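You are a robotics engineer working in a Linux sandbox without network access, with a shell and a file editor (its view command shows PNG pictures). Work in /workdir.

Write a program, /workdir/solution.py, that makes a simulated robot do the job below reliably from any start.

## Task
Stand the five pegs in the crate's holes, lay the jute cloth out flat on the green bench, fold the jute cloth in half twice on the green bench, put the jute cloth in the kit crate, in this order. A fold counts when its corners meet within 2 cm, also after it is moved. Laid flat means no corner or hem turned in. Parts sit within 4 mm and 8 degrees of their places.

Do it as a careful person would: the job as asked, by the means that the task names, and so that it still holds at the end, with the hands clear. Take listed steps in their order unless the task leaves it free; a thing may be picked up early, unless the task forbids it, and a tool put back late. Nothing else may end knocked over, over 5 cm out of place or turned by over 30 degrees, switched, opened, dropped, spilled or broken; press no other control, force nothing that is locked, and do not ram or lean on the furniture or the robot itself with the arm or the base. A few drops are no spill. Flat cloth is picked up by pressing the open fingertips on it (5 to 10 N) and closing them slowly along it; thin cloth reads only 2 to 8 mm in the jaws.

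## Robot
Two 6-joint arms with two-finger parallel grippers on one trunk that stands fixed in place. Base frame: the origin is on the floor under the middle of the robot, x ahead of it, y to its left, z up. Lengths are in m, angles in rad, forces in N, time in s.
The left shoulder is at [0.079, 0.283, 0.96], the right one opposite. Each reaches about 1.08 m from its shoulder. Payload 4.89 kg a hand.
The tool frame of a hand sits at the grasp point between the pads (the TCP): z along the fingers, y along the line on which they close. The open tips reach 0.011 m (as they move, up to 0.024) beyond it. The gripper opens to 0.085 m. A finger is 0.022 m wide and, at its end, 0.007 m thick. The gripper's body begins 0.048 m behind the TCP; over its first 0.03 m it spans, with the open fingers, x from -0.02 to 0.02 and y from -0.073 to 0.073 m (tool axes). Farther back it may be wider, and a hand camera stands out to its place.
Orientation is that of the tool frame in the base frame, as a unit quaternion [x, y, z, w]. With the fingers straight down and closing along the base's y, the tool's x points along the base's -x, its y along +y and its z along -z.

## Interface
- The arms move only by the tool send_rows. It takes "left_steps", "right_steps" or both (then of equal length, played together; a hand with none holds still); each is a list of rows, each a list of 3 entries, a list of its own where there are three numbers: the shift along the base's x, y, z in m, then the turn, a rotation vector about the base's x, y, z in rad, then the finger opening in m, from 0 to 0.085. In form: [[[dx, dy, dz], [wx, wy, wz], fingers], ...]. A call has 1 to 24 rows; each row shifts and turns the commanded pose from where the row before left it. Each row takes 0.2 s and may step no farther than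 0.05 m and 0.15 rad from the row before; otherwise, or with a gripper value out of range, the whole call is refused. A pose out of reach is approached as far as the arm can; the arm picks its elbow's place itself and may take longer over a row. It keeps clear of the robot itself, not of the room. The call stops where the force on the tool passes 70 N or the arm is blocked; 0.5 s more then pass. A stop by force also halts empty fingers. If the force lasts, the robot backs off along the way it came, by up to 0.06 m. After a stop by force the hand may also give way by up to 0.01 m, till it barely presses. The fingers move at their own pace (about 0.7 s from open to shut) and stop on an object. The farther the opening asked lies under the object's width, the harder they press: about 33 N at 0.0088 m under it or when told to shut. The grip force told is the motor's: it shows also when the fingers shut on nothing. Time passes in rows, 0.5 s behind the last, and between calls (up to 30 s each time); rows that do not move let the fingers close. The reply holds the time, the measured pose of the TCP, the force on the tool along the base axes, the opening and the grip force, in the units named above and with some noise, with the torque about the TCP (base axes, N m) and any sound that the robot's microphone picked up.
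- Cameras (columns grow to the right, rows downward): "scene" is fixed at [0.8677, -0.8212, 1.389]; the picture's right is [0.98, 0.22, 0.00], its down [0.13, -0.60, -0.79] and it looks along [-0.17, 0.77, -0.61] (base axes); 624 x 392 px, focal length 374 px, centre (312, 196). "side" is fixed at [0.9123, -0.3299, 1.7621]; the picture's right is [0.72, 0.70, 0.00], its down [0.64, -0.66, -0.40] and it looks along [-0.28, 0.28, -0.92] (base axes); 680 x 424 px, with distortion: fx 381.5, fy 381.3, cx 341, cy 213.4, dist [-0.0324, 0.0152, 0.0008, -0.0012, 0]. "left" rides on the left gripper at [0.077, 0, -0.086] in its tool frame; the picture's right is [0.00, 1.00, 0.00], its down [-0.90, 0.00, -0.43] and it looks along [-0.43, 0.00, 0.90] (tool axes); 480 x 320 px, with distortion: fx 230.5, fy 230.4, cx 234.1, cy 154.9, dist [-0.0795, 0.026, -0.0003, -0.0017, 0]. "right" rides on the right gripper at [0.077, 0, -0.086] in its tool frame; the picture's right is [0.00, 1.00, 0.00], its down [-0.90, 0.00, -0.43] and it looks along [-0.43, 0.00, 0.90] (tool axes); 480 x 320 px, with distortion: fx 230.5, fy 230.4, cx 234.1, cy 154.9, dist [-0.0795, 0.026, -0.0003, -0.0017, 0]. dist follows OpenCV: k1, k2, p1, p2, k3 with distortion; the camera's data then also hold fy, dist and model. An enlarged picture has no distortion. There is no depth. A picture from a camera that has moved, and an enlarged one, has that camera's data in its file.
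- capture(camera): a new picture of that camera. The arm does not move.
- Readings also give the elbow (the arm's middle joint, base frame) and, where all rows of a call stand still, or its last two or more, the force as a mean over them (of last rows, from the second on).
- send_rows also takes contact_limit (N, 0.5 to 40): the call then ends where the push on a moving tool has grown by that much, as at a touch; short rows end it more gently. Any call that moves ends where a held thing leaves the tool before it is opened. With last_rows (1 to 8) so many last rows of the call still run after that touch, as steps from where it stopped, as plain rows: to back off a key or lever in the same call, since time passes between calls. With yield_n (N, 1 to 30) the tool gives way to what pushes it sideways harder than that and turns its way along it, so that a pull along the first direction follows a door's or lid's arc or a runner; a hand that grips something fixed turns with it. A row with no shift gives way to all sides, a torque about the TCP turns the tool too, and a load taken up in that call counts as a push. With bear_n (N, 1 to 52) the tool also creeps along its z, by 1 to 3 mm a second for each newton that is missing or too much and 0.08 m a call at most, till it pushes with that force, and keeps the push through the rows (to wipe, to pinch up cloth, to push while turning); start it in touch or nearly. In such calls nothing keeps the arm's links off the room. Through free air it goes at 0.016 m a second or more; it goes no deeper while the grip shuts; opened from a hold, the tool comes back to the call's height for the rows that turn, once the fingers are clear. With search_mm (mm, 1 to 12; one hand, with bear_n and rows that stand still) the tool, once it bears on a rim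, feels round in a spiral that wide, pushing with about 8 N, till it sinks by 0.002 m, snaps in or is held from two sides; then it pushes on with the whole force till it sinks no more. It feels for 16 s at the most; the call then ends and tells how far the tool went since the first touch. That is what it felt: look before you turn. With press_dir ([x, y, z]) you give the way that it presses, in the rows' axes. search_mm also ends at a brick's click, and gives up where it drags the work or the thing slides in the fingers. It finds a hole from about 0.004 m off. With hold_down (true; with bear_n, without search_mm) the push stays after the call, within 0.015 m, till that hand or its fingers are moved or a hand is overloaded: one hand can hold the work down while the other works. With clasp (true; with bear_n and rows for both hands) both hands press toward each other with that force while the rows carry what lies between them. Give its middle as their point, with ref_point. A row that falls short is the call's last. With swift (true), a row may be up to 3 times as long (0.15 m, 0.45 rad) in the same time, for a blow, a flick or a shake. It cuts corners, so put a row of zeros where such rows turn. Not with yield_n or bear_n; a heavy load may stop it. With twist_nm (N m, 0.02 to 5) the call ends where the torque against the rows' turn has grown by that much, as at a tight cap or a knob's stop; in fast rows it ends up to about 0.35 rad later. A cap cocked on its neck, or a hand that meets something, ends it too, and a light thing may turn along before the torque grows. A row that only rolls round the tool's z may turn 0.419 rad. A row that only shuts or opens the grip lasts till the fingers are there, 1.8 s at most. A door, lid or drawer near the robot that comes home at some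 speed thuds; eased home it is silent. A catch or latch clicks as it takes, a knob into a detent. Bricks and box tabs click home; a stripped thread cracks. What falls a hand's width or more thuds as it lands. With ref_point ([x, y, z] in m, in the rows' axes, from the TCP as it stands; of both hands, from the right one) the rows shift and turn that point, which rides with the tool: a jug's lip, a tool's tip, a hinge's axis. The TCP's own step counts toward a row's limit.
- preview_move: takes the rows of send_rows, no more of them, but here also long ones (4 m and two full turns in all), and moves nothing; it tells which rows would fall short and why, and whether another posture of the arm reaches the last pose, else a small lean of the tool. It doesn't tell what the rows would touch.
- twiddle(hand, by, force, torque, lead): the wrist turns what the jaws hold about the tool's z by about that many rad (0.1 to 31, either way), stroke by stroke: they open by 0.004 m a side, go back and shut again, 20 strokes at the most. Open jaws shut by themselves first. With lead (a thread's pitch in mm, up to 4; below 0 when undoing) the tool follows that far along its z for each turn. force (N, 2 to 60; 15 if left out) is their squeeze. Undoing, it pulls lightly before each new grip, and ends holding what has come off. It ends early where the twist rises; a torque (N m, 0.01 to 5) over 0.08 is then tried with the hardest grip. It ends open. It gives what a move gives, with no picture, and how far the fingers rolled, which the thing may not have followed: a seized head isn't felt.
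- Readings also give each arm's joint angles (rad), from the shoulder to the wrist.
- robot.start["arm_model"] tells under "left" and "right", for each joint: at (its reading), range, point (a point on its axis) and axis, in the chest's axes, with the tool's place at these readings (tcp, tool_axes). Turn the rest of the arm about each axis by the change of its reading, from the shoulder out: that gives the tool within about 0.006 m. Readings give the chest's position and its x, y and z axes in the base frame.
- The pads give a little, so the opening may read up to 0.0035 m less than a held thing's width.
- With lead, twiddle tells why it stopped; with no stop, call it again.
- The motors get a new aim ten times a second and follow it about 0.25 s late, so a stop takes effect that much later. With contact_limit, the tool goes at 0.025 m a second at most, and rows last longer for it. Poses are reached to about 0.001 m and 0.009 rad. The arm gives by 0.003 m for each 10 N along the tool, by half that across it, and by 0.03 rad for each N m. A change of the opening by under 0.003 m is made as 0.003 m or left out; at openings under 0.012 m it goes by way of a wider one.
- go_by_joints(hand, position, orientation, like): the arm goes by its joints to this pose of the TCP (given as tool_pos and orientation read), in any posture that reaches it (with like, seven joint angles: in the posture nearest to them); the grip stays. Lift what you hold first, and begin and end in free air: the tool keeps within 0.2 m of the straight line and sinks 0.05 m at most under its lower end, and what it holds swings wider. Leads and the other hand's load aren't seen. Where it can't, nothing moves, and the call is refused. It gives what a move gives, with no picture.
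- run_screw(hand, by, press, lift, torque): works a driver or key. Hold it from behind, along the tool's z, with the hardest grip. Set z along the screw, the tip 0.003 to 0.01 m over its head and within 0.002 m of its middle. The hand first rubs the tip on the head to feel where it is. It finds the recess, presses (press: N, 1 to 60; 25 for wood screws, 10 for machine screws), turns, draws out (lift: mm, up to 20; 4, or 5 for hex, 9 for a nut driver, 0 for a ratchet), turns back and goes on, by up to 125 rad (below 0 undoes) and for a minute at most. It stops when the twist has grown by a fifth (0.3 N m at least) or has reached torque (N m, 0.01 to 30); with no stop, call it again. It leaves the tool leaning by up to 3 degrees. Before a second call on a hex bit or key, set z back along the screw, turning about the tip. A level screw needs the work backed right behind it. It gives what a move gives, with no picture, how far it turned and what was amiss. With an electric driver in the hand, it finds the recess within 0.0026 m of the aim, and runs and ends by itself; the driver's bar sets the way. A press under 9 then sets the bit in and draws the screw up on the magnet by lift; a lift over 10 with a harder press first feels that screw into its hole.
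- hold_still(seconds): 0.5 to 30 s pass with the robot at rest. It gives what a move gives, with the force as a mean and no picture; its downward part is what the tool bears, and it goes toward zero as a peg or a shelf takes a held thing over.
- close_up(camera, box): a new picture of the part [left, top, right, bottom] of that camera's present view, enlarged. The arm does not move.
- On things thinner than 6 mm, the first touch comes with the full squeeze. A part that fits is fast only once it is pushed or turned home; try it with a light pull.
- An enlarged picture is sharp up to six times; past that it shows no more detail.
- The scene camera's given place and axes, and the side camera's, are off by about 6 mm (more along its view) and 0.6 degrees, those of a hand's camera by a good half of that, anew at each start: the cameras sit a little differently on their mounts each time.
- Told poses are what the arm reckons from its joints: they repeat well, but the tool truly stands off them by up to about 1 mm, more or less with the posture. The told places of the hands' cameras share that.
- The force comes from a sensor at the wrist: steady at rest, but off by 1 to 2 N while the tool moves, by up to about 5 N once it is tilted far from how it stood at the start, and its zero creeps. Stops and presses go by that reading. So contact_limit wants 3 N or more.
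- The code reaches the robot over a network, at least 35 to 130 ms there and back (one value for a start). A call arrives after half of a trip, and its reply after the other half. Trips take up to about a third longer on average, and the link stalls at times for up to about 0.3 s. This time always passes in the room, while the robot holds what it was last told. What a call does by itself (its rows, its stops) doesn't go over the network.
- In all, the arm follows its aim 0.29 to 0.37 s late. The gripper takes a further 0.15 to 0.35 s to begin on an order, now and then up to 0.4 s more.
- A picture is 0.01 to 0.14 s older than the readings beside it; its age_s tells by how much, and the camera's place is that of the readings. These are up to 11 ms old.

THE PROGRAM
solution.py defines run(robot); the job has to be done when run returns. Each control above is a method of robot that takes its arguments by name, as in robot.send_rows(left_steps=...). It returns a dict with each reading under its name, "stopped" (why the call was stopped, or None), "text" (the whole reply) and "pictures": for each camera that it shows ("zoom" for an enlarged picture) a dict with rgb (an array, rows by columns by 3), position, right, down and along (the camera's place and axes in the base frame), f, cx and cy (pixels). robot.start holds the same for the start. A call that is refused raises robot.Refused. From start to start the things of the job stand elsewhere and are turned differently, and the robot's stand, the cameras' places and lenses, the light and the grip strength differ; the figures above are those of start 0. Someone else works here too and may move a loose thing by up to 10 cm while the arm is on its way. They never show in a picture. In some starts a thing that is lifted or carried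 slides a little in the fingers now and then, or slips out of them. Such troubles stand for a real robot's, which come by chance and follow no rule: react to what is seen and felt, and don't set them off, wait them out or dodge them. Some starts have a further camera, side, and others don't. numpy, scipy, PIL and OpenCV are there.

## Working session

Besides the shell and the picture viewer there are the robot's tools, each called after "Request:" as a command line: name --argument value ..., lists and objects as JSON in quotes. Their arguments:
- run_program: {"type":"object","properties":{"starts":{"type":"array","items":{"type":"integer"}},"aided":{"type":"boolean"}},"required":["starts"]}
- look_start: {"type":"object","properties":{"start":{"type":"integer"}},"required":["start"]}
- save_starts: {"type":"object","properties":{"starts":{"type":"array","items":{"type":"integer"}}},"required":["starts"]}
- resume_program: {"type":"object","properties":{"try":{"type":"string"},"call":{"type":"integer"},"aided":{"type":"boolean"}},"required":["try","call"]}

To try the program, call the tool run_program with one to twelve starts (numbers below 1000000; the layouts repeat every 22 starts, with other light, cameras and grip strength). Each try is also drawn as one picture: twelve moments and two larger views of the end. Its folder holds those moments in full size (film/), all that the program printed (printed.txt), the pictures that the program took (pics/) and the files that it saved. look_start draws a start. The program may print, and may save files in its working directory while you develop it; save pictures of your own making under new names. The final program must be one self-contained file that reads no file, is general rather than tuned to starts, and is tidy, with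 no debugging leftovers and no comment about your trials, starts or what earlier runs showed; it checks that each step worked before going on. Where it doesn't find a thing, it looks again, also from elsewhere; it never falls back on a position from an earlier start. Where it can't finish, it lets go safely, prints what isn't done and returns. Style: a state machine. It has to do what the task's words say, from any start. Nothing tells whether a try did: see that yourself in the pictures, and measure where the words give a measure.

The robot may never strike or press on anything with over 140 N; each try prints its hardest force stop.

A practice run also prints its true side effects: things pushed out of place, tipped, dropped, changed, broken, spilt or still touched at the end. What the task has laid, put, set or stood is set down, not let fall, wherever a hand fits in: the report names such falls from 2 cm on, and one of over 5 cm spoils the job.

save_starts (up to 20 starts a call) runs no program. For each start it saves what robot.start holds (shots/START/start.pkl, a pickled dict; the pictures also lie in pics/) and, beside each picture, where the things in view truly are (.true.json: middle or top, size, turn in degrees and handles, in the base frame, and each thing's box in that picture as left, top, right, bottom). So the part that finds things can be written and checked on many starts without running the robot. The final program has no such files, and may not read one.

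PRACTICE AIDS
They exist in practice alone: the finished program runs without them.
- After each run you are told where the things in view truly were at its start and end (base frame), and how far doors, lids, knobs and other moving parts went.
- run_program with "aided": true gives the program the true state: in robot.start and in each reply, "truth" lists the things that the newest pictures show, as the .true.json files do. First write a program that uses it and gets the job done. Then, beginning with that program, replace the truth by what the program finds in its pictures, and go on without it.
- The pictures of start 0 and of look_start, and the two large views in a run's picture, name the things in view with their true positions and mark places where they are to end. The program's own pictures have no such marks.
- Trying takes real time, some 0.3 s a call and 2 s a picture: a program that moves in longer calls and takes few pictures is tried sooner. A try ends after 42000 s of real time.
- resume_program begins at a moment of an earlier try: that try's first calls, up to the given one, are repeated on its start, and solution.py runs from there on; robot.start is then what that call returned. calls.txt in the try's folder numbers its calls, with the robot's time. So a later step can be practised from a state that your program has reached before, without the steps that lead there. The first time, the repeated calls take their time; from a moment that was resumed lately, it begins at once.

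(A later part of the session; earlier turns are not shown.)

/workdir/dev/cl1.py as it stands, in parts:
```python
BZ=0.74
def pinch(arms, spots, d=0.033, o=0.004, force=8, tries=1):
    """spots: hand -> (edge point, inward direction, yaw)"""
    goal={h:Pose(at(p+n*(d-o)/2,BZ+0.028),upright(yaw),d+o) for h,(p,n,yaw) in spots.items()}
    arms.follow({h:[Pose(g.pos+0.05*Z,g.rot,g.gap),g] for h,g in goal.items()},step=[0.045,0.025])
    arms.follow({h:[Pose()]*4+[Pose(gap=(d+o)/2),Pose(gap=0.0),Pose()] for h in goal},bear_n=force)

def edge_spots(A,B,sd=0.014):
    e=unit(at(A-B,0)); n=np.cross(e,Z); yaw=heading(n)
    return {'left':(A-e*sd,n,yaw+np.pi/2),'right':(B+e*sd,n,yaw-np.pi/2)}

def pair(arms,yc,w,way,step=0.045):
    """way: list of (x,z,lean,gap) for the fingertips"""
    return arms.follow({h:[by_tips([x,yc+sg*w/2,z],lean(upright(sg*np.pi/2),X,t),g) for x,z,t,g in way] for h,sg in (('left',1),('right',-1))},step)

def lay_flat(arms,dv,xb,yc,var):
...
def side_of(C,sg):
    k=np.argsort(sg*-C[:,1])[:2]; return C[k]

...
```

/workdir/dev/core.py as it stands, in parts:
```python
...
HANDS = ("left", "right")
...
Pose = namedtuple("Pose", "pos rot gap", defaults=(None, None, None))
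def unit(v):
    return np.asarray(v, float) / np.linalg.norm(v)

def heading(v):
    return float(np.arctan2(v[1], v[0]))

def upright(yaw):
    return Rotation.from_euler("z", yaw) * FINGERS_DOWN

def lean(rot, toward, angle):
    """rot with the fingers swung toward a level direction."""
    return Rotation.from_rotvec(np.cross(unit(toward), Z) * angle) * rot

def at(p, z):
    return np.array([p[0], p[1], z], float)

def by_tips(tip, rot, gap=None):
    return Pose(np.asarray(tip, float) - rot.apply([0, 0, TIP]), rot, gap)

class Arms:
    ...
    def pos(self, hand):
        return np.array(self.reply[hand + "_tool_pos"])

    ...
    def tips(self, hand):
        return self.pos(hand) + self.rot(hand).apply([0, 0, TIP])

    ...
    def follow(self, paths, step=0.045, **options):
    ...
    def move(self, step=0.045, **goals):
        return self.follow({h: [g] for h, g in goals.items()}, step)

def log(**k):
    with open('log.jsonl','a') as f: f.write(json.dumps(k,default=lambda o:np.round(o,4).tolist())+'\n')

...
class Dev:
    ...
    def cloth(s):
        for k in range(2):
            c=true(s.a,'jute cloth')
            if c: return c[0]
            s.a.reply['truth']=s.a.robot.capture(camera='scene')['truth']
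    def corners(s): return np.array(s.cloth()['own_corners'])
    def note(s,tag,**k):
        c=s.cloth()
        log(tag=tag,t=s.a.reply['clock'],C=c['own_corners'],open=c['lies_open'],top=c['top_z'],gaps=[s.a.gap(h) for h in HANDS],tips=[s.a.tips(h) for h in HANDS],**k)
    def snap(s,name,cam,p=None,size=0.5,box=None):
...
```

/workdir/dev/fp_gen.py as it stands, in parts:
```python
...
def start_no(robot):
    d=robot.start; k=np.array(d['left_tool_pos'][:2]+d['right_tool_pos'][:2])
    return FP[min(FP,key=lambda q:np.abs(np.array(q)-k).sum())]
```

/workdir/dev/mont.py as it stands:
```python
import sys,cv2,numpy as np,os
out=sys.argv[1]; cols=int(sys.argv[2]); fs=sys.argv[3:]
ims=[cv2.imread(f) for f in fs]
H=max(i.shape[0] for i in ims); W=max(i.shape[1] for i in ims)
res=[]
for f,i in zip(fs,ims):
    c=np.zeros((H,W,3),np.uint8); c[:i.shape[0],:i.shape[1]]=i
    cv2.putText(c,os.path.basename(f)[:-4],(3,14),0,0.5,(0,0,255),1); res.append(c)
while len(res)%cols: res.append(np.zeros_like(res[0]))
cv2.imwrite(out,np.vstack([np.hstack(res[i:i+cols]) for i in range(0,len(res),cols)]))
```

```bash
cd /workdir; cat > dev/cl2.py <<'E'
def pinch3(arms, spots, force=9, high=0.05, asym=1.0, floor=BZ):
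    """spots: hand -> (edge point, inward direction, rot, d, o)"""
    goal={h:by_tips(at(p+n*(d-o)/2,floor+0.008),R,d+o) for h,(p,n,R,d,o) in spots.items()}
    arms.follow({h:[Pose(g.pos+high*Z,g.rot,g.gap),g] for h,g in goal.items()},step=[0.045,0.025])
    P={}
    for h,(p,n,R,d,o) in spots.items():
        gaps=list(np.linspace(d+o,0.014,5))[1:]+[0.0]; p0=arms.pos(h)
        sh=[0]+[(d+o-max(g,0.005))/2*asym for g in gaps]
        P[h]=[Pose()]*5+[Pose(p0+n*s,None,g) for s,g in zip(sh,gaps+[0.0])]+[Pose()]*2
    arms.follow(P,bear_n=force)

def fold1b(arms,dv,xb,var):
    C=dv.corners(); near=sorted(range(4),key=lambda k:C[k][0]); s=var['s']
    a,b=sorted(near[:2],key=lambda k:-C[k][1]); fa,fb=sorted(near[2:],key=lambda k:-C[k][1])
    pinch(arms,edge_spots(C[a],C[b]),d=var['d'])
    w=np.linalg.norm(arms.pos('left')-arms.pos('right'))+0.002
    yc=(arms.pos('left')+arms.pos('right'))[1]/2; x0=arms.pos('left')[0]
    pair(arms,yc,w,[(x0+0.01,BZ+0.04,0,None),(x0+0.04,BZ+0.14,0,None),(xb-0.125+s,BZ+0.13,0,None),(xb+0.01+s,BZ+0.17,0,None)],step=[0.02,0.04,0.035,0.04])
    C=dv.corners(); T=edge_spots(C[fa],C[fb])
    P={h:[] for h in HANDS}
    for h,(p,n,yaw) in T.items():
        p=p-n*var['short']; R=upright(yaw)
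        P[h]=[by_tips(at(p-n*0.12,BZ+0.12),lean(R,n,-var['tilt']*0.5)),by_tips(at(p-n*0.04,BZ+0.05),lean(R,n,-var['tilt'])),by_tips(at(p,BZ+var['h']+0.002),lean(R,n,-var['tilt']))]
    arms.follow(P,step=[0.035,0.03,0.02])
    arms.follow({h:[Pose(gap=0.02),Pose(arms.pos(h)+T[h][1]*var['out']+0.04*Z),Pose(arms.pos(h)+0.15*Z-0.05*X,upright(T[h][2]))] for h in HANDS},step=[0.02,0.02,0.045]); dv.note('folded')

def fold2b(arms,dv,var):
    """right side onto left; right hand far"""
    C=dv.corners(); Lc,Rc=side_of(C,1),side_of(C,-1)
    n=unit(at(Lc.mean(0)-Rc.mean(0),0)); e=np.cross(n,Z); yaw=heading(e)
    def ends(P,sg):
        out=P[np.argmin(sg*P@n)]@n; far=(P@e).min()
        return n*out+e*(far-0.014), n*out+e*((P@e).mean()-0.213+0.016), np.ptp(P@n)
    F,N,spread=ends(Rc,1); d=var['d2']+spread
    RN=lean(upright(yaw),e,0.3); RF=upright(yaw)
    arms.move(right=Pose(at(F,BZ+0.13),RF),left=Pose(at(N-0.08*e+0.15*n,BZ+0.15),RN))
    pinch3(arms,{'right':(F,n,lean(RF,n,var['dig']),d,0.004),'left':(N,n,lean(RN,n,var['dig']),d,0.004)},asym=var['asym'])
    dv.note('pinched2')
    dv.snap('a_pinch2','right',box=[180,150,300,230])
    T={h:at(arms.tips(h),BZ) for h in HANDS}; R={'right':RF,'left':RN}
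    arms.follow({h:[by_tips(T[h]+n*a+Z*z,R[h]) for a,z in ((0.008,0.04),(0.05,0.11),(0.12,0.135))] for h in HANDS},step=[0.02,0.035,0.035]); dv.note('up2')
    C=dv.corners(); Lc=C[np.argsort(-C[:,1])[:2]]
    F2,N2,_=ends(Lc,-1); sh=var['short2']; T={'right':F2-n*sh,'left':F2-n*sh+(T['left']-T['right'])}
    R={'right':lean(RF,e,0.35),'left':lean(RF,e,0.6)}
    arms.follow({h:[by_tips(at(T[h]-n*a,BZ+z),R[h]) for a,z in ((0.09,0.10),(0.035,0.05),(0,0.022))] for h in HANDS},step=[0.035,0.03,0.02]); dv.note('over2')
    arms.follow({h:[Pose(gap=0.025),Pose(arms.pos(h)+n*0.03+0.04*Z),Pose(arms.pos(h)+0.12*Z-0.04*X)] for h in HANDS},step=[0.02,0.02,0.045]); dv.note('folded2')
    arms.move(left=Pose(np.array([0.6,0.35,1.0]),upright(0)),right=Pose(np.array([0.76,0.03,0.95]),upright(0),0.085))
    dv.snap('b_fold2','right',box=[120,30,360,190])
    return n,e

def transfer2(arms,dv,n,e,crate,var):
    Q=np.array(dv.cloth()['corners']); Rq=Q[np.argsort(Q[:,1])[:2]]; p=at(Rq.mean(0),BZ); yaw=heading(e)
    R=upright(yaw); log(Q=Q)
    pinch3(arms,{'right':(p,n,lean(R,n,var['dig3']),0.045,0.006)},force=10,high=0.06); dv.note('pinched3')
    P=at(arms.tips('right'),BZ); R=upright(0)
    end=crate+Y*(-0.0875+0.03)
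    if var['T']=='drag':
        mid=np.array([end[0],P[1]-0.12,0])
        arms.follow({'right':[by_tips(P+0.03*Z,R),by_tips(at(mid,BZ+0.08),R),by_tips(at(end+0.12*Y,BZ+0.08),R)]},step=[0.02,0.025,0.025]); dv.note('hang3')
        dv.snap('c_hang','scene',at(end+0.2*Y,BZ+0.03),0.35)
        arms.follow({'right':[by_tips(at(end+0.03*Y,BZ+0.06),R),by_tips(at(end,BZ+0.02),R)]},step=[0.025,0.02])
    else:
        arms.follow({'right':[by_tips(P+0.05*Z+0.01*n,R),by_tips(P+0.1*n+0.2*Z,R),by_tips(P+0.05*n+0.25*Z,R),by_tips(at(end+0.2*Y,BZ+0.25),R)]},step=[0.02,0.035,0.035,0.035]); dv.note('hang3')
        dv.snap('c_hang','scene',at(end+0.2*Y,BZ+0.13),0.35)
        arms.follow({'right':[by_tips(at(end+0.25*Y,BZ+0.21),R),by_tips(at(end+0.25*Y,BZ+0.17),R),by_tips(at(end+0.03*Y,BZ+0.06),R),by_tips(at(end,BZ+0.02),R)]},step=[0.02,0.02,0.025,0.02])
    dv.note('in')
    arms.follow({'right':[Pose(gap=0.035),Pose(arms.pos('right')+0.06*Z),Pose(np.array([0.80,-0.37,0.95]),upright(0),0.085)]},step=[0.02,0.02,0.045]); dv.note('done')
    dv.snap('d_done','right',box=[120,30,360,190])

def pat(arms,dv,floor,tag):
    C=dv.corners(); c=C.mean(0)
    arms.follow({'right':[by_tips(at(c-0.02*Y-0.015*X,floor+0.08),lean(upright(0),X,0.2),0.0),by_tips(at(c-0.02*Y-0.015*X,floor+0.012),lean(upright(0),X,0.2))]},step=[0.045,0.02])
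    arms.follow({'right':[Pose()]*8},bear_n=20); dv.note(tag+'_down')
    arms.follow({'right':[Pose(arms.pos('right')+0.1*Z)]},step=0.03); dv.note(tag)
E
cat > dev/e7.py <<'E'
def run(robot):
    arms=Arms(robot); dv=Dev(arms); s=start_no(robot)
    k=[3,25,2,24,13,35,5,27,7,29,18,19].index(s)
    var=dict(d=0.033,h=0.018,out=0.03,tilt=0.0,short=0.02,s=0.05,d2=0.035,short2=0.03,dig=[0,0.05,0.1][k%3],asym=[1,0][k//3%2] if k<9 else 1,dig3=[0.05,0.12][k//2%2],T=['drag','hang'][k%2])
    log(s=s,var=var)
    lay_flat(arms,dv,0.59,-0.03,var)
    fold1b(arms,dv,0.59,var)
    n,e=fold2b(arms,dv,var)
    transfer2(arms,dv,n,e,np.array([0.839,-0.37,0.745]),var)
    pat(arms,dv,0.745,'pat')
E
cat dev/core.py dev/fp_gen.py dev/cl1.py dev/cl2.py dev/e7.py > solution.py; python3 -c "import solution"
```

```text
(no output)
```

Request:
run_program --starts '[3,25,2,24,13,35,5,27,7,29,18,19]' --aided true

```text
start 3: the program ran to its end; ended at 87 s after 30 calls; force stops 0; side effects: none; picture: runs/010_start3/film.png
truly, at the start (base frame, m): ground peg middle [0.691, 0.36, 0.798], turned -127.0 degrees; ground peg middle [0.749, 0.376, 0.798], turned -127.0 degrees; ground peg middle [0.749, 0.316, 0.798], turned -127.0 degrees; ground peg middle [0.806, 0.333, 0.798], turned -127.0 degrees; ground peg middle [0.806, 0.273, 0.798], turned -127.0 degrees; jute cloth middle [0.867, -0.004, 0.744], its own corners [[0.724, 0.157, 0.741], [0.723, -0.187, 0.742], [0.755, -0.087, 0.742], [0.865, 0.066, 0.743]], 56% lying open; green bench top [0.86, -0.01, 0.74], turned -90.0 degrees; kit crate top [0.839, -0.37, 0.745], turned -90.0 degrees; peg block middle [0.766, 0.336, 0.757], turned -127.0 degrees
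truly, at the end (base frame, m): ground peg middle [0.691, 0.36, 0.798], turned -127.0 degrees; ground peg middle [0.749, 0.376, 0.798], turned -127.0 degrees; ground peg middle [0.749, 0.316, 0.798], turned -127.0 degrees; ground peg middle [0.806, 0.333, 0.798], turned -127.0 degrees; ground peg middle [0.806, 0.273, 0.798], turned -127.0 degrees; jute cloth middle [0.84, -0.372, 0.752], its own corners [[0.922, -0.266, 0.753], [0.901, -0.276, 0.752], [0.864, -0.268, 0.751], [0.869, -0.275, 0.749]], 24% lying open; green bench top [0.86, -0.01, 0.74], turned -90.0 degrees; kit crate top [0.84, -0.37, 0.745], turned -90.0 degrees; kit crate middle [0.82, -0.37, 0.76], turned -90.0 degrees; peg block middle [0.766, 0.336, 0.757], turned -127.0 degrees

start 25: the program ran to its end; ended at 85 s after 30 calls; force stops 0; side effects: none; picture: runs/010_start25/film.png
truly, at the start (base frame, m): ground peg middle [0.691, 0.36, 0.798], turned -127.0 degrees; ground peg middle [0.749, 0.376, 0.798], turned -127.0 degrees; ground peg middle [0.749, 0.316, 0.798], turned -127.0 degrees; ground peg middle [0.806, 0.333, 0.798], turned -127.0 degrees; ground peg middle [0.806, 0.273, 0.798], turned -127.0 degrees; jute cloth middle [0.867, -0.004, 0.744], its own corners [[0.724, 0.157, 0.741], [0.723, -0.187, 0.742], [0.755, -0.087, 0.742], [0.865, 0.066, 0.743]], 56% lying open; green bench top [0.86, -0.01, 0.74], turned -90.0 degrees; kit crate top [0.839, -0.37, 0.745], turned -90.0 degrees; kit crate middle [0.82, -0.37, 0.76], turned -90.0 degrees; peg block middle [0.766, 0.336, 0.757], turned -127.0 degrees
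truly, at the end (base frame, m): ground peg middle [0.691, 0.36, 0.798], turned -127.0 degrees; ground peg middle [0.749, 0.376, 0.798], turned -127.0 degrees; ground peg middle [0.749, 0.316, 0.798], turned -127.0 degrees; ground peg middle [0.806, 0.333, 0.798], turned -127.0 degrees; ground peg middle [0.806, 0.273, 0.798], turned -127.0 degrees; jute cloth middle [0.836, -0.369, 0.751], its own corners [[0.946, -0.284, 0.747], [0.933, -0.296, 0.756], [0.944, -0.286, 0.759], [0.951, -0.303, 0.749]], 26% lying open; green bench top [0.86, -0.01, 0.74], turned -90.0 degrees; kit crate top [0.84, -0.37, 0.745], turned -90.0 degrees; kit crate middle [0.82, -0.37, 0.76], turned -90.0 degrees; peg block middle [0.766, 0.336, 0.757], turned -127.0 degrees

start 2: the program ran to its end; ended at 85 s after 30 calls; force stops 0; side effects: none; picture: runs/010_start2/film.png
truly, at the start (base frame, m): ground peg middle [0.718, 0.284, 0.798], turned -72.0 degrees; ground peg middle [0.737, 0.34, 0.798], turned -72.0 degrees; ground peg middle [0.786, 0.306, 0.798], turned -72.0 degrees; ground peg middle [0.806, 0.363, 0.798], turned -72.0 degrees; ground peg middle [0.855, 0.328, 0.798], turned -72.0 degrees; jute cloth middle [0.778, -0.016, 0.744], its own corners [[0.634, 0.144, 0.741], [0.635, -0.2, 0.742], [0.666, -0.099, 0.742], [0.775, 0.054, 0.743]], 55% lying open; green bench top [0.86, -0.01, 0.74], turned -90.0 degrees; kit crate top [0.839, -0.37, 0.745], turned -90.0 degrees; peg block middle [0.779, 0.332, 0.757], turned -72.0 degrees; kit crate middle [0.82, -0.37, 0.76], turned -90.0 degrees
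truly, at the end (base frame, m): ground peg middle [0.718, 0.284, 0.798], turned -72.0 degrees; ground peg middle [0.737, 0.34, 0.798], turned -72.0 degrees; ground peg middle [0.786, 0.306, 0.798], turned -72.0 degrees; ground peg middle [0.806, 0.363, 0.798], turned -72.0 degrees; ground peg middle [0.855, 0.328, 0.798], turned -72.0 degrees; jute cloth middle [0.84, -0.369, 0.751], its own corners [[0.943, -0.284, 0.747], [0.948, -0.31, 0.757], [0.955, -0.291, 0.755], [0.948, -0.302, 0.748]], 27% lying open; green bench top [0.86, -0.01, 0.74], turned -90.0 degrees; kit crate top [0.84, -0.37, 0.745], turned -90.0 degrees; kit crate middle [0.82, -0.37, 0.76], turned -90.0 degrees; peg block middle [0.779, 0.332, 0.757], turned -72.0 degrees

start 24: the program ran to its end; ended at 91 s after 30 calls; force stops 0; side effects: none; picture: runs/010_start24/film.png
truly, at the start (base frame, m): ground peg middle [0.718, 0.284, 0.798], turned -72.0 degrees; ground peg middle [0.737, 0.34, 0.798], turned -72.0 degrees; ground peg middle [0.786, 0.306, 0.798], turned -72.0 degrees; ground peg middle [0.806, 0.363, 0.798], turned -72.0 degrees; ground peg middle [0.855, 0.328, 0.798], turned -72.0 degrees; jute cloth middle [0.778, -0.016, 0.744], its own corners [[0.634, 0.144, 0.741], [0.635, -0.2, 0.742], [0.666, -0.099, 0.742], [0.775, 0.054, 0.743]], 55% lying open; green bench top [0.86, -0.01, 0.74], turned -90.0 degrees; kit crate top [0.839, -0.37, 0.745], turned -90.0 degrees; peg block middle [0.779, 0.332, 0.757], turned -72.0 degrees; kit crate middle [0.82, -0.37, 0.76], turned -90.0 degrees
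truly, at the end (base frame, m): ground peg middle [0.718, 0.284, 0.798], turned -72.0 degrees; ground peg middle [0.737, 0.34, 0.798], turned -72.0 degrees; ground peg middle [0.786, 0.306, 0.798], turned -72.0 degrees; ground peg middle [0.806, 0.363, 0.798], turned -72.0 degrees; ground peg middle [0.855, 0.328, 0.798], turned -72.0 degrees; jute cloth middle [0.828, -0.359, 0.753], its own corners [[0.865, -0.259, 0.746], [0.791, -0.48, 0.746], [0.934, -0.269, 0.752], [0.898, -0.259, 0.746]], 24% lying open; green bench top [0.86, -0.01, 0.74], turned -90.0 degrees; kit crate top [0.84, -0.37, 0.745], turned -90.0 degrees; kit crate middle [0.82, -0.37, 0.76], turned -90.0 degrees; peg block middle [0.779, 0.332, 0.757], turned -72.0 degrees

start 13: the program ran to its end; ended at 84 s after 30 calls; force stops 0; side effects: none; picture: runs/010_start13/film.png
truly, at the start (base frame, m): ground peg middle [0.676, 0.286, 0.798], turned -95.0 degrees; ground peg middle [0.717, 0.33, 0.798], turned -95.0 degrees; ground peg middle [0.748, 0.279, 0.798], turned -95.0 degrees; ground peg middle [0.788, 0.324, 0.798], turned -95.0 degrees; ground peg middle [0.82, 0.273, 0.798], turned -95.0 degrees; jute cloth middle [0.822, -0.031, 0.743], its own corners [[0.682, 0.133, 0.741], [0.675, -0.211, 0.742], [0.708, -0.111, 0.742], [0.823, 0.039, 0.743]], 55% lying open; green bench top [0.86, -0.01, 0.74], turned -90.0 degrees; kit crate top [0.839, -0.37, 0.745], turned -90.0 degrees; kit crate middle [0.82, -0.37, 0.76], turned -90.0 degrees; peg block middle [0.752, 0.306, 0.757], turned -95.0 degrees
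truly, at the end (base frame, m): ground peg middle [0.676, 0.286, 0.798], turned -95.0 degrees; ground peg middle [0.717, 0.33, 0.798], turned -95.0 degrees; ground peg middle [0.748, 0.279, 0.798], turned -95.0 degrees; ground peg middle [0.788, 0.324, 0.798], turned -95.0 degrees; ground peg middle [0.82, 0.273, 0.798], turned -95.0 degrees; jute cloth middle [0.839, -0.364, 0.753], its own corners [[0.94, -0.271, 0.747], [0.934, -0.308, 0.758], [0.937, -0.27, 0.758], [0.923, -0.296, 0.748]], 25% lying open; green bench top [0.86, -0.01, 0.74], turned -90.0 degrees; kit crate top [0.84, -0.37, 0.745], turned -90.0 degrees; kit crate middle [0.82, -0.37, 0.76], turned -90.0 degrees; peg block middle [0.752, 0.306, 0.757], turned -95.0 degrees

start 35: the program ran to its end; ended at 92 s after 31 calls; force stops 0; side effects: none; picture: runs/010_start35/film.png
truly, at the start (base frame, m): ground peg middle [0.676, 0.286, 0.798], turned -95.0 degrees; ground peg middle [0.717, 0.33, 0.798], turned -95.0 degrees; ground peg middle [0.748, 0.279, 0.798], turned -95.0 degrees; ground peg middle [0.788, 0.324, 0.798], turned -95.0 degrees; ground peg middle [0.82, 0.273, 0.798], turned -95.0 degrees; jute cloth middle [0.822, -0.031, 0.743], its own corners [[0.682, 0.133, 0.741], [0.675, -0.211, 0.742], [0.708, -0.111, 0.742], [0.823, 0.039, 0.743]], 55% lying open; green bench top [0.86, -0.01, 0.74], turned -90.0 degrees; kit crate top [0.839, -0.37, 0.745], turned -90.0 degrees; peg block middle [0.752, 0.306, 0.757], turned -95.0 degrees; kit crate middle [0.82, -0.37, 0.76], turned -90.0 degrees
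truly, at the end (base frame, m): ground peg middle [0.676, 0.286, 0.798], turned -95.0 degrees; ground peg middle [0.717, 0.33, 0.798], turned -95.0 degrees; ground peg middle [0.748, 0.279, 0.798], turned -95.0 degrees; ground peg middle [0.788, 0.324, 0.798], turned -95.0 degrees; ground peg middle [0.82, 0.273, 0.798], turned -95.0 degrees; jute cloth middle [0.841, -0.385, 0.755], its own corners [[0.901, -0.262, 0.754], [0.913, -0.302, 0.761], [0.928, -0.286, 0.746], [0.877, -0.271, 0.753]], 23% lying open; green bench top [0.86, -0.01, 0.74], turned -90.0 degrees; kit crate top [0.84, -0.37, 0.745], turned -90.0 degrees; kit crate middle [0.82, -0.37, 0.76], turned -90.0 degrees; peg block middle [0.752, 0.306, 0.757], turned -95.0 degrees

start 5: the program ran to its end; ended at 85 s after 30 calls; force stops 0; side effects: none; picture: runs/010_start5/film.png
truly, at the start (base frame, m): ground peg middle [0.826, 0.277, 0.798], turned -58.0 degrees; ground peg middle [0.83, 0.336, 0.798], turned -58.0 degrees; ground peg middle [0.887, 0.315, 0.798], turned -58.0 degrees; ground peg middle [0.891, 0.375, 0.798], turned -58.0 degrees; ground peg middle [0.947, 0.354, 0.798], turned -58.0 degrees; jute cloth middle [0.862, -0.003, 0.744], its own corners [[0.682, 0.116, 0.741], [0.769, -0.217, 0.742], [0.774, -0.111, 0.742], [0.843, 0.064, 0.743]], 56% lying open; green bench top [0.86, -0.01, 0.74], turned -90.0 degrees; kit crate top [0.839, -0.37, 0.745], turned -90.0 degrees; peg block middle [0.874, 0.338, 0.757], turned -58.0 degrees; kit crate middle [0.82, -0.37, 0.76], turned -90.0 degrees
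truly, at the end (base frame, m): ground peg middle [0.826, 0.277, 0.798], turned -58.0 degrees; ground peg middle [0.83, 0.336, 0.798], turned -58.0 degrees; ground peg middle [0.887, 0.315, 0.798], turned -58.0 degrees; ground peg middle [0.891, 0.375, 0.798], turned -58.0 degrees; ground peg middle [0.947, 0.354, 0.798], turned -58.0 degrees; jute cloth middle [0.847, -0.253, 0.761], its own corners [[0.966, -0.184, 0.741], [0.797, -0.414, 0.777], [0.981, -0.166, 0.748], [0.972, -0.185, 0.744]], 32% lying open; green bench top [0.86, -0.01, 0.74], turned -90.0 degrees; kit crate top [0.839, -0.37, 0.745], turned -90.0 degrees; kit crate middle [0.82, -0.37, 0.76], turned -90.0 degrees; peg block middle [0.874, 0.338, 0.757], turned -58.0 degrees

start 27: the program ran to its end; ended at 93 s after 30 calls; force stops 0; side effects: none; picture: runs/010_start27/film.png
truly, at the start (base frame, m): ground peg middle [0.826, 0.277, 0.798], turned -58.0 degrees; ground peg middle [0.83, 0.336, 0.798], turned -58.0 degrees; ground peg middle [0.887, 0.315, 0.798], turned -58.0 degrees; ground peg middle [0.891, 0.375, 0.798], turned -58.0 degrees; ground peg middle [0.947, 0.354, 0.798], turned -58.0 degrees; jute cloth middle [0.862, -0.003, 0.744], its own corners [[0.682, 0.116, 0.741], [0.769, -0.217, 0.742], [0.774, -0.111, 0.742], [0.843, 0.064, 0.743]], 56% lying open; green bench top [0.86, -0.01, 0.74], turned -90.0 degrees; kit crate top [0.839, -0.37, 0.745], turned -90.0 degrees; kit crate middle [0.82, -0.37, 0.76], turned -90.0 degrees
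truly, at the end (base frame, m): ground peg middle [0.826, 0.277, 0.798], turned -58.0 degrees; ground peg middle [0.83, 0.336, 0.798], turned -58.0 degrees; ground peg middle [0.887, 0.315, 0.798], turned -58.0 degrees; ground peg middle [0.891, 0.375, 0.798], turned -58.0 degrees; ground peg middle [0.947, 0.354, 0.798], turned -58.0 degrees; jute cloth middle [0.837, -0.371, 0.755], its own corners [[0.859, -0.27, 0.746], [0.903, -0.283, 0.775], [0.866, -0.266, 0.751], [0.906, -0.268, 0.77]], 22% lying open; green bench top [0.86, -0.01, 0.74], turned -90.0 degrees; kit crate top [0.84, -0.37, 0.745], turned -90.0 degrees; kit crate middle [0.82, -0.37, 0.76], turned -90.0 degrees; peg block middle [0.874, 0.338, 0.757], turned -58.0 degrees

start 7: the program ran to its end; ended at 86 s after 30 calls; force stops 0; side effects: none; picture: runs/010_start7/film.png
truly, at the start (base frame, m): ground peg middle [0.733, 0.233, 0.798], turned -69.0 degrees; ground peg middle [0.75, 0.291, 0.798], turned -69.0 degrees; ground peg middle [0.801, 0.259, 0.798], turned -69.0 degrees; ground peg middle [0.818, 0.316, 0.798], turned -69.0 degrees; ground peg middle [0.868, 0.284, 0.798], turned -69.0 degrees; jute cloth middle [0.833, -0.041, 0.744], its own corners [[0.707, 0.133, 0.741], [0.672, -0.209, 0.742], [0.713, -0.113, 0.742], [0.837, 0.03, 0.744]], 55% lying open; green bench top [0.86, -0.01, 0.74], turned -90.0 degrees; kit crate top [0.839, -0.37, 0.745], turned -90.0 degrees; peg block middle [0.793, 0.284, 0.757], turned -69.0 degrees; kit crate middle [0.82, -0.37, 0.76], turned -90.0 degrees
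truly, at the end (base frame, m): ground peg middle [0.733, 0.233, 0.798], turned -69.0 degrees; ground peg middle [0.75, 0.291, 0.798], turned -69.0 degrees; ground peg middle [0.801, 0.259, 0.798], turned -69.0 degrees; ground peg middle [0.818, 0.316, 0.798], turned -69.0 degrees; ground peg middle [0.868, 0.284, 0.798], turned -69.0 degrees; jute cloth middle [0.859, -0.323, 0.758], its own corners [[0.958, -0.23, 0.771], [0.854, -0.362, 0.748], [0.942, -0.231, 0.785], [0.909, -0.226, 0.788]], 27% lying open; green bench top [0.86, -0.01, 0.74], turned -90.0 degrees; kit crate top [0.84, -0.37, 0.745], turned -90.0 degrees; kit crate middle [0.82, -0.37, 0.76], turned -90.0 degrees; peg block middle [0.793, 0.284, 0.757], turned -69.0 degrees

start 29: the program ran to its end; ended at 86 s after 30 calls; force stops 0; side effects: none; picture: runs/010_start29/film.png
truly, at the start (base frame, m): ground peg middle [0.733, 0.233, 0.798], turned -69.0 degrees; ground peg middle [0.75, 0.291, 0.798], turned -69.0 degrees; ground peg middle [0.801, 0.259, 0.798], turned -69.0 degrees; ground peg middle [0.818, 0.316, 0.798], turned -69.0 degrees; ground peg middle [0.868, 0.284, 0.798], turned -69.0 degrees; jute cloth middle [0.833, -0.041, 0.744], its own corners [[0.707, 0.133, 0.741], [0.672, -0.209, 0.742], [0.713, -0.113, 0.742], [0.837, 0.03, 0.744]], 55% lying open; green bench top [0.86, -0.01, 0.74], turned -90.0 degrees; kit crate top [0.839, -0.37, 0.745], turned -90.0 degrees; kit crate middle [0.82, -0.37, 0.76], turned -90.0 degrees; peg block middle [0.793, 0.284, 0.757], turned -69.0 degrees
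truly, at the end (base frame, m): ground peg middle [0.733, 0.233, 0.798], turned -69.0 degrees; ground peg middle [0.75, 0.291, 0.798], turned -69.0 degrees; ground peg middle [0.801, 0.259, 0.798], turned -69.0 degrees; ground peg middle [0.818, 0.316, 0.798], turned -69.0 degrees; ground peg middle [0.868, 0.284, 0.798], turned -69.0 degrees; jute cloth middle [0.828, -0.352, 0.754], its own corners [[0.948, -0.26, 0.763], [0.79, -0.468, 0.746], [0.883, -0.26, 0.777], [0.854, -0.269, 0.772]], 26% lying open; green bench top [0.86, -0.01, 0.74], turned -90.0 degrees; kit crate top [0.84, -0.37, 0.745], turned -90.0 degrees; kit crate middle [0.82, -0.37, 0.76], turned -90.0 degrees; peg block middle [0.793, 0.284, 0.757], turned -69.0 degrees

start 18: the program ran to its end; ended at 85 s after 30 calls; force stops 0; side effects: none; picture: runs/010_start18/film.png
truly, at the start (base frame, m): ground peg middle [0.823, 0.242, 0.798], turned -76.0 degrees; ground peg middle [0.846, 0.297, 0.798], turned -76.0 degrees; ground peg middle [0.893, 0.259, 0.798], turned -76.0 degrees; ground peg middle [0.916, 0.314, 0.798], turned -76.0 degrees; ground peg middle [0.963, 0.276, 0.798], turned -76.0 degrees; jute cloth middle [0.827, 0.007, 0.744], its own corners [[0.655, 0.137, 0.741], [0.723, -0.2, 0.742], [0.734, -0.096, 0.742], [0.808, 0.076, 0.743]], 55% lying open; green bench top [0.86, -0.01, 0.74], turned -90.0 degrees; kit crate top [0.839, -0.37, 0.745], turned -90.0 degrees; peg block middle [0.888, 0.285, 0.757], turned -76.0 degrees; kit crate middle [0.82, -0.37, 0.76], turned -90.0 degrees
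truly, at the end (base frame, m): ground peg middle [0.823, 0.242, 0.798], turned -76.0 degrees; ground peg middle [0.846, 0.297, 0.798], turned -76.0 degrees; ground peg middle [0.893, 0.259, 0.798], turned -76.0 degrees; ground peg middle [0.916, 0.314, 0.798], turned -76.0 degrees; ground peg middle [0.963, 0.276, 0.798], turned -76.0 degrees; jute cloth middle [0.842, -0.308, 0.758], its own corners [[0.946, -0.23, 0.747], [0.855, -0.333, 0.746], [0.871, -0.21, 0.741], [0.878, -0.224, 0.759]], 27% lying open; green bench top [0.86, -0.01, 0.74], turned -90.0 degrees; kit crate top [0.841, -0.366, 0.745], turned -89.0 degrees; kit crate middle [0.821, -0.366, 0.76], turned -89.0 degrees; peg block middle [0.888, 0.285, 0.757], turned -76.0 degrees

start 19: the program ran to its end; ended at 90 s after 30 calls; force stops 0; side effects: none; picture: runs/010_start19/film.png
truly, at the start (base frame, m): ground peg middle [0.79, 0.254, 0.798], turned -107.0 degrees; ground peg middle [0.839, 0.29, 0.798], turned -107.0 degrees; ground peg middle [0.859, 0.233, 0.798], turned -107.0 degrees; ground peg middle [0.908, 0.268, 0.798], turned -107.0 degrees; ground peg middle [0.928, 0.212, 0.798], turned -107.0 degrees; jute cloth middle [0.829, 0.016, 0.744], its own corners [[0.701, 0.188, 0.741], [0.671, -0.155, 0.742], [0.71, -0.058, 0.742], [0.833, 0.085, 0.743]], 55% lying open; green bench top [0.86, -0.01, 0.74], turned -90.0 degrees; kit crate top [0.839, -0.37, 0.745], turned -90.0 degrees; kit crate middle [0.82, -0.37, 0.76], turned -90.0 degrees; peg block middle [0.868, 0.258, 0.757], turned -107.0 degrees
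truly, at the end (base frame, m): ground peg middle [0.79, 0.254, 0.798], turned -107.0 degrees; ground peg middle [0.839, 0.29, 0.798], turned -107.0 degrees; ground peg middle [0.859, 0.233, 0.798], turned -107.0 degrees; ground peg middle [0.908, 0.268, 0.798], turned -107.0 degrees; ground peg middle [0.928, 0.212, 0.798], turned -107.0 degrees; jute cloth middle [0.853, -0.297, 0.761], its own corners [[0.976, -0.232, 0.768], [0.861, -0.379, 0.746], [0.969, -0.213, 0.741], [0.778, -0.098, 0.748]], 38% lying open; green bench top [0.86, -0.01, 0.74], turned -90.0 degrees; kit crate top [0.839, -0.37, 0.745], turned -90.0 degrees; kit crate middle [0.82, -0.37, 0.76], turned -90.0 degrees; peg block middle [0.868, 0.258, 0.757], turned -107.0 degrees
```

```bash
cd /workdir; cat > dev/show2.py <<'E'
import json,glob,sys,numpy as np
tags=sys.argv[2].split(','); keys=sys.argv[3].split(',') if len(sys.argv)>3 else []
def mm(v): return ' '.join('%d,%d,%d'%tuple(np.round(np.array(p)*1000)) for p in v)
R=[]
for f in sorted(glob.glob(f'runs/{sys.argv[1]}*/log.jsonl')):
    out=[];head=''
    for l in map(json.loads,open(f)):
        if 'var' in l: head=' '.join(f"{k}={l['var'].get(k)}" for k in keys)
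        elif 'tag' in l and l['tag'] in tags:
            C=np.array(l['C']); C[:,2]-=0.74; D=np.linalg.norm(C[:,None]-C,axis=2).max()
            out.append(f"  {l['tag']:9s} {mm(C)} | D{D*1000:.0f} g{l['gaps'][0]*1000:.1f}/{l['gaps'][1]*1000:.1f}")
        elif 'odd' in l: out.append('  '+str(l)[:160])
    R.append((head,f.split('/')[1],out))
for h,n,o in sorted(R): print('##',n,h); print('\n'.join(o))
E
python3 dev/show2.py 010 folded,pinched2,over2,folded2,pinched3,done,pat dig,asym,dig3,T
python3 dev/mont.py /tmp/m1.png 4 $(for s in 3 25 2 24 13 35 5 27 7 29 18 19; do echo runs/010_start$s/a_pinch2.png; done)
```

```text
## 010_start24 dig=0 asym=0 dig3=0.12 T=hang
  folded    871,148,3 867,-207,3 872,-205,12 870,147,16 | D355 g19.6/19.6
  pinched2  868,133,4 863,-217,3 868,-193,1 866,132,15 | D350 g4.6/5.6
  over2     871,133,2 714,-57,3 867,100,26 871,132,14 | D246 g3.8/2.4
  folded2   871,133,2 714,-59,1 872,138,14 875,133,5 | D253 g24.8/24.5
  pinched3  869,166,2 723,-23,1 869,170,13 872,165,4 | D242 g24.8/9.5
  done      862,-259,6 791,-481,6 930,-268,12 898,-260,6 | D254 g24.8/85.1
  pat       865,-259,6 791,-480,6 934,-269,12 898,-259,6 | D255 g24.8/0.0
## 010_start3 dig=0 asym=1 dig3=0.05 T=drag
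  folded    869,146,10 862,-209,13 828,-207,5 833,145,14 | D355 g19.5/20.3
  pinched2  872,137,11 846,-209,14 831,-186,15 831,135,7 | D347 g0.0/6.0
  over2     873,138,9 854,85,42 823,97,40 829,137,9 | D72 g0.0/5.2
  folded2   874,138,8 858,133,13 825,148,15 822,135,4 | D52 g24.7/25.2
  pinched3  874,139,4 855,138,11 825,154,13 820,140,4 | D54 g24.7/5.7
  done      921,-266,13 899,-277,16 866,-270,19 868,-275,9 | D55 g24.7/85.3
  pat       922,-266,13 901,-276,12 864,-268,11 869,-275,9 | D58 g24.7/0.0
## 010_start29 dig=0 asym=1 dig3=0.05 T=hang
  folded    870,145,3 866,-209,3 870,-208,14 869,144,16 | D354 g20.2/19.4
  pinched2  867,139,3 862,-207,5 873,-179,5 865,137,16 | D346 g4.7/6.1
  over2     868,138,2 717,-52,16 869,109,31 868,136,14 | D243 g4.3/2.5
  folded2   868,138,1 717,-52,16 873,137,19 873,137,3 | D245 g25.2/25.6
  pinched3  871,148,1 735,-23,13 876,149,18 876,146,3 | D222 g25.2/7.6
  done      946,-260,23 790,-468,6 881,-260,38 852,-269,32 | D261 g25.2/85.3
  pat       948,-260,23 790,-468,6 883,-260,37 854,-269,32 | D262 g25.2/0.0
## 010_start5 dig=0 asym=1 dig3=0.12 T=drag
  folded    868,138,1 866,-216,2 878,-214,11 871,138,13 | D354 g19.7/19.7
  pinched2  872,131,1 862,-212,2 868,-184,17 874,131,13 | D343 g5.5/5.3
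  over2     872,131,1 729,-23,33 868,101,41 874,132,13 | D213 g5.5/2.4
  folded2   872,132,1 730,-24,31 882,107,35 878,132,6 | D216 g25.7/25.7
  pinched3  874,157,1 746,12,37 889,177,8 881,157,3 | D220 g25.7/6.7
  done      965,-183,1 797,-414,37 981,-164,8 972,-184,2 | D312 g25.7/85.2
  pat       966,-184,1 797,-414,37 981,-166,8 972,-185,4 | D310 g25.7/0.0
## 010_start13 dig=0.05 asym=0 dig3=0.05 T=drag
  folded    873,146,8 855,-206,15 848,-199,31 867,145,14 | D353 g20.0/19.6
  pinched2  880,135,4 848,-188,12 858,-194,22 876,128,14 | D330 g3.2/5.5
  over2     880,135,4 868,106,36 875,100,48 877,128,12 | D56 g3.2/5.3
  folded2   880,135,2 872,103,21 884,99,25 880,128,5 | D43 g25.3/25.3
  pinched3  879,139,2 871,106,20 883,101,24 879,133,5 | D44 g25.3/3.7
  done      937,-271,8 928,-306,18 934,-270,19 920,-296,8 | D37 g25.3/85.1
  pat       940,-271,7 934,-308,18 937,-270,18 923,-296,8 | D39 g25.3/0.0
## 010_start25 dig=0.05 asym=1 dig3=0.05 T=hang
  folded    873,143,3 868,-210,3 872,-208,15 872,143,15 | D353 g19.7/19.7
  pinched2  869,137,3 864,-178,4 876,-179,8 867,136,15 | D316 g4.3/7.2
  over2     870,137,2 861,107,27 871,107,31 870,137,13 | D42 g4.1/4.3
  folded2   870,137,1 863,135,13 876,148,13 873,137,3 | D18 g25.2/25.2
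  pinched3  872,134,1 866,133,13 878,145,13 875,134,3 | D17 g25.2/7.2
  done      943,-284,8 927,-297,18 941,-286,19 948,-303,9 | D24 g25.2/85.2
  pat       946,-284,7 933,-296,16 944,-286,19 951,-303,9 | D21 g25.2/0.0
## 010_start18 dig=0.05 asym=1 dig3=0.12 T=drag
  folded    882,148,10 852,-197,21 818,-197,4 857,150,17 | D351 g19.5/19.5
  pinched2  882,149,10 850,-184,21 832,-165,20 828,151,7 | D336 g0.0/2.6
  over2     882,151,10 867,-180,21 824,124,46 825,152,8 | D335 g0.0/2.6
  folded2   882,151,10 866,-181,20 820,136,43 824,152,7 | D336 g24.8/24.8
  pinched3  881,151,10 798,-164,19 820,134,43 824,152,7 | D326 g24.8/3.3
  done      940,-228,6 853,-337,6 868,-205,5 874,-222,17 | D139 g24.8/85.1
  pat       946,-229,7 855,-333,6 871,-210,1 878,-224,19 | D138 g24.8/0.0
## 010_start27 dig=0.05 asym=1 dig3=0.12 T=hang
  folded    868,151,9 858,-203,14 825,-201,5 840,151,18 | D355 g19.5/20.5
  pinched2  871,144,10 853,-192,2 821,-171,28 830,142,7 | D337 g0.0/5.9
  over2     871,145,9 853,94,40 818,118,52 828,143,8 | D73 g0.0/5.0
  folded2   871,145,9 864,135,32 824,158,9 820,142,4 | D53 g24.8/24.8
  pinched3  874,148,4 868,137,28 826,165,10 820,149,4 | D55 g24.8/4.0
  done      856,-270,6 901,-281,36 862,-266,14 902,-269,32 | D55 g24.8/85.1
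  pat       859,-270,6 903,-283,35 866,-266,11 906,-268,30 | D54 g24.8/0.0
## 010_start35 dig=0.1 asym=0 dig3=0.05 T=hang
  folded    869,141,9 858,-214,15 826,-212,5 843,141,20 | D356 g20.4/19.6
  pinched2  876,132,3 846,-212,18 825,-204,12 875,131,13 | D346 g0.0/4.5
  over2     868,160,2 886,94,49 865,104,39 868,160,13 | D83 g0.0/4.5
  folded2   868,160,2 902,125,27 896,146,2 869,160,11 | D55 g24.9/25.2
  pinched3  865,161,2 904,126,17 889,143,1 869,160,9 | D55 g24.9/5.3
  {'t': 74.8, 'odd': ['right hand out of reach, approached as far as the arm can: row 7 (row 7: joint 3 at its end (1 is at the shoulder); short by 0.03 m and 0.0
  done      898,-262,14 910,-301,21 924,-285,6 873,-271,15 | D54 g24.9/85.1
  pat       901,-262,14 913,-302,21 928,-286,6 877,-271,13 | D54 g24.9/0.0
## 010_start7 dig=0.1 asym=1 dig3=0.05 T=drag
  folded    866,144,10 859,-211,13 826,-210,4 824,141,6 | D356 g19.5/19.5
  pinched2  866,144,10 846,-177,23 825,-201,13 824,141,6 | D347 g0.0/5.3
  over2     865,146,10 846,-201,21 832,116,48 822,143,7 | D348 g0.0/2.5
  folded2   866,146,10 845,-202,20 839,153,7 817,142,7 | D355 g24.8/25.3
  pinched3  864,144,10 782,-185,17 837,150,10 814,139,6 | D340 g24.8/2.7
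  done      950,-229,4 854,-361,8 925,-219,16 898,-216,21 | D163 g24.8/85.3
  pat       958,-230,31 854,-362,8 942,-231,45 909,-226,48 | D170 g24.8/0.0
## 010_start2 dig=0.1 asym=1 dig3=0.12 T=drag
  folded    872,141,2 867,-213,3 873,-211,15 872,140,14 | D354 g19.6/19.6
  pinched2  869,141,3 865,-177,1 869,-181,15 867,140,14 | D322 g2.8/3.2
  over2     869,142,2 865,110,24 857,111,40 872,141,9 | D50 g2.8/2.8
  folded2   869,142,1 869,144,15 875,165,3 874,141,2 | D25 g24.8/24.8
  pinched3  875,146,1 874,147,15 882,169,3 879,145,2 | D26 g24.8/7.2
  done      941,-284,7 945,-311,19 952,-291,15 945,-302,7 | D30 g24.8/85.2
  pat       943,-284,7 948,-310,17 955,-291,15 948,-302,8 | D28 g24.8/0.0
## 010_start19 dig=0.1 asym=1 dig3=0.12 T=hang
  folded    867,144,9 859,-210,14 825,-211,6 839,142,18 | D357 g19.5/19.5
  pinched2  869,145,2 861,-178,1 858,-203,14 870,141,16 | D348 g0.0/2.7
  over2     868,145,1 848,-181,8 897,90,47 872,142,15 | D327 g0.0/2.7
  folded2   868,145,2 848,-181,9 916,135,1 877,143,3 | D327 g24.9/24.9
  pinched3  868,145,2 831,-146,9 916,136,1 877,143,3 | D295 g24.9/4.5
  done      977,-233,30 861,-378,6 968,-210,1 777,-97,8 | D293 g24.9/85.2
  pat       976,-232,28 861,-379,6 969,-213,1 778,-98,8 | D293 g24.9/0.0
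```

View /tmp/m1.png

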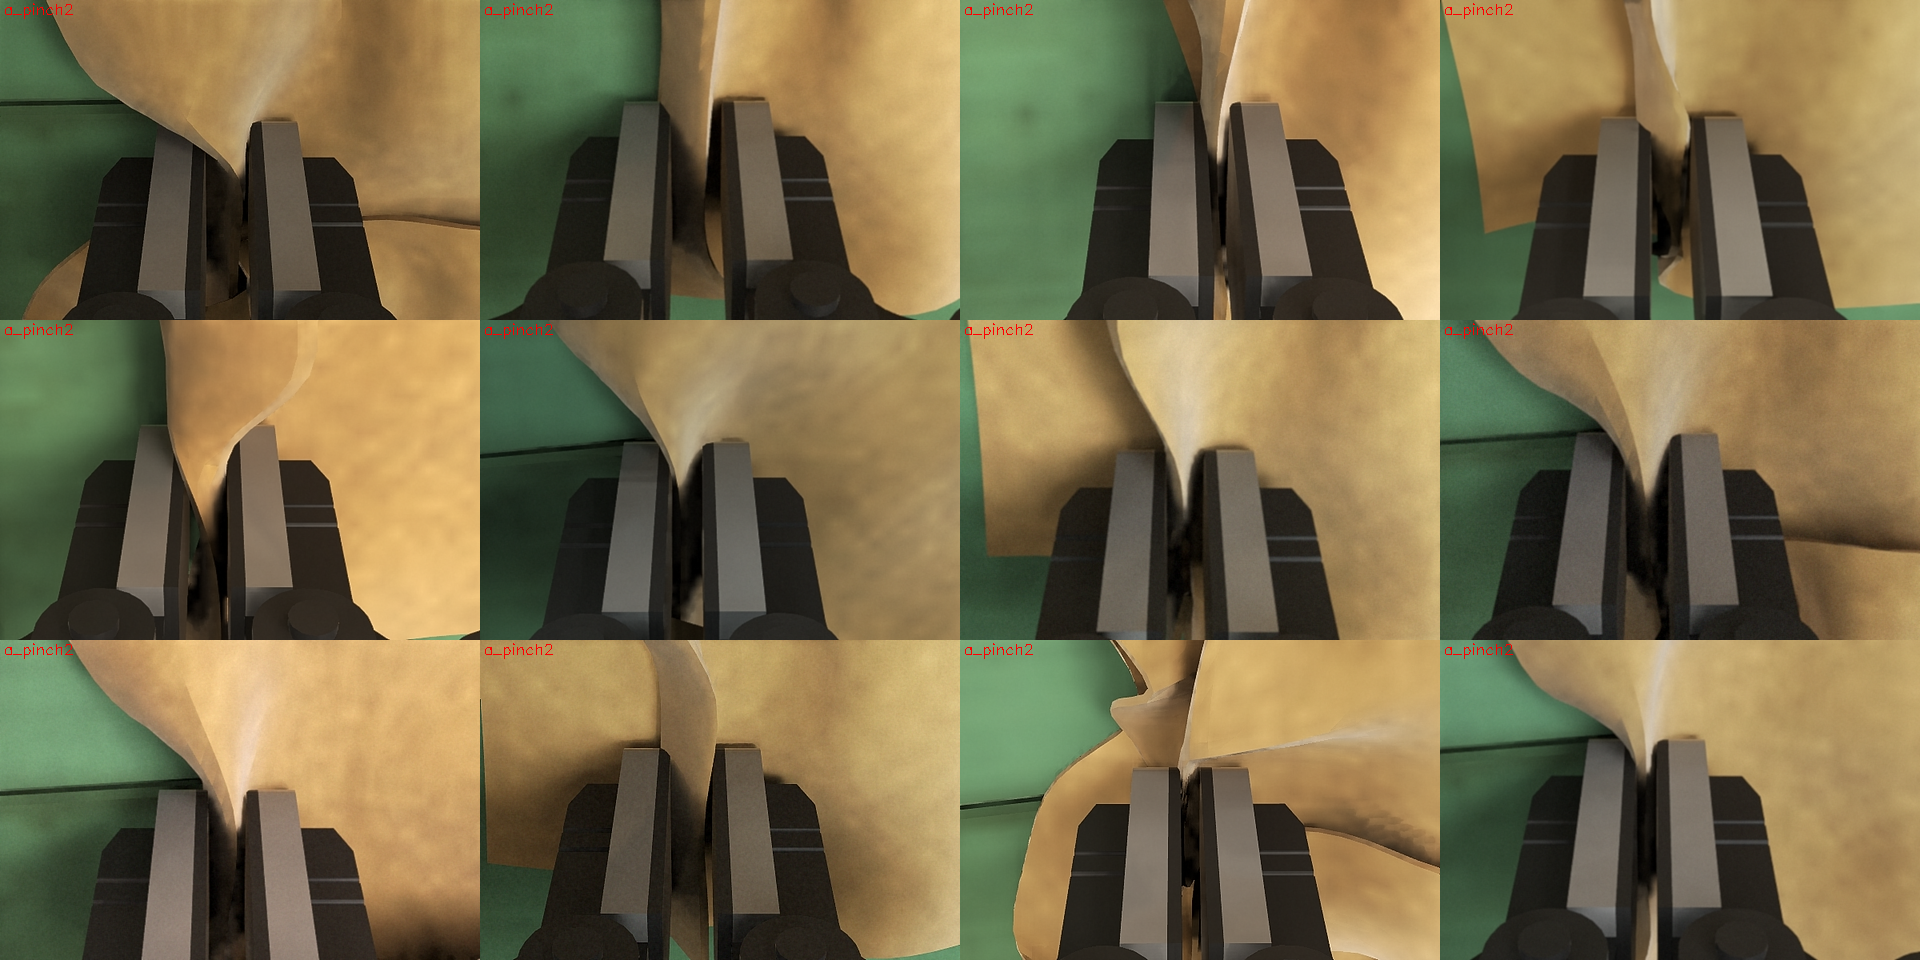

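```bash
cd /workdir; cut -c1-150 runs/010_start7/calls.txt | head -20; cat > dev/e8.py <<'E'
def run(robot):
    arms=Arms(robot); dv=Dev(arms)
    P={h:arms.pos(h) for h in HANDS}
    def snap(n):
        dv.note(n); dv.snap(n,'right',box=[150,130,330,250])
    snap('s0')
    arms.follow({h:[Pose(gap=0.02)] for h in HANDS}); snap('s1')
    for k,(a,z) in enumerate([(0.01,0.013),(0.02,0.027),(0.03,0.04)]):
        arms.follow({h:[Pose(P[h]+a*X+z*Z)] for h in HANDS}); snap('s%d'%(k+2))
    dv.snap('s5','right')
E
cat dev/core.py dev/fp_gen.py dev/cl1.py dev/cl2.py dev/e8.py > solution.py
```

```text
1 3.4 s send_rows
2 10.9 s send_rows
3 13.1 s send_rows
4 16.7 s send_rows
5 19.9 s send_rows
6 24.4 s send_rows
7 27.0 s send_rows
8 34.5 s send_rows
9 37.9 s send_rows
10 40.7 s send_rows
11 44.1 s send_rows
12 48.0 s send_rows
13 50.0 s send_rows
14 53.6 s send_rows
15 53.7 s close_up
16 56.8 s send_rows
17 59.2 s send_rows
18 62.6 s send_rows
19 65.3 s send_rows
20 65.4 s close_up
```

Request:
resume_program --try "010_start7" --call 10 --aided true

```text
start 7: the program ran to its end; ended at 45 s after 10 calls; force stops 0; side effects: none; picture: runs/011_start7/film.png
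truly, at the start (base frame, m): ground peg middle [0.733, 0.233, 0.798], turned -69.0 degrees; ground peg middle [0.75, 0.291, 0.798], turned -69.0 degrees; ground peg middle [0.801, 0.259, 0.798], turned -69.0 degrees; ground peg middle [0.818, 0.316, 0.798], turned -69.0 degrees; ground peg middle [0.868, 0.284, 0.798], turned -69.0 degrees; jute cloth middle [0.833, -0.041, 0.744], its own corners [[0.707, 0.133, 0.741], [0.672, -0.209, 0.742], [0.713, -0.113, 0.742], [0.837, 0.03, 0.744]], 55% lying open; green bench top [0.86, -0.01, 0.74], turned -90.0 degrees; kit crate top [0.839, -0.37, 0.745], turned -90.0 degrees; peg block middle [0.793, 0.284, 0.757], turned -69.0 degrees; kit crate middle [0.82, -0.37, 0.76], turned -90.0 degrees
truly, at the end (base frame, m): ground peg middle [0.733, 0.233, 0.798], turned -69.0 degrees; ground peg middle [0.75, 0.291, 0.798], turned -69.0 degrees; ground peg middle [0.801, 0.259, 0.798], turned -69.0 degrees; ground peg middle [0.818, 0.316, 0.798], turned -69.0 degrees; ground peg middle [0.868, 0.284, 0.798], turned -69.0 degrees; jute cloth middle [0.762, -0.035, 0.743], its own corners [[0.866, 0.144, 0.75], [0.859, -0.211, 0.753], [0.826, -0.21, 0.744], [0.824, 0.141, 0.746]], 49% lying open; green bench top [0.86, -0.01, 0.74], turned -90.0 degrees; kit crate top [0.839, -0.37, 0.745], turned -90.0 degrees; peg block middle [0.793, 0.284, 0.757], turned -69.0 degrees; kit crate middle [0.82, -0.37, 0.76], turned -90.0 degrees
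```

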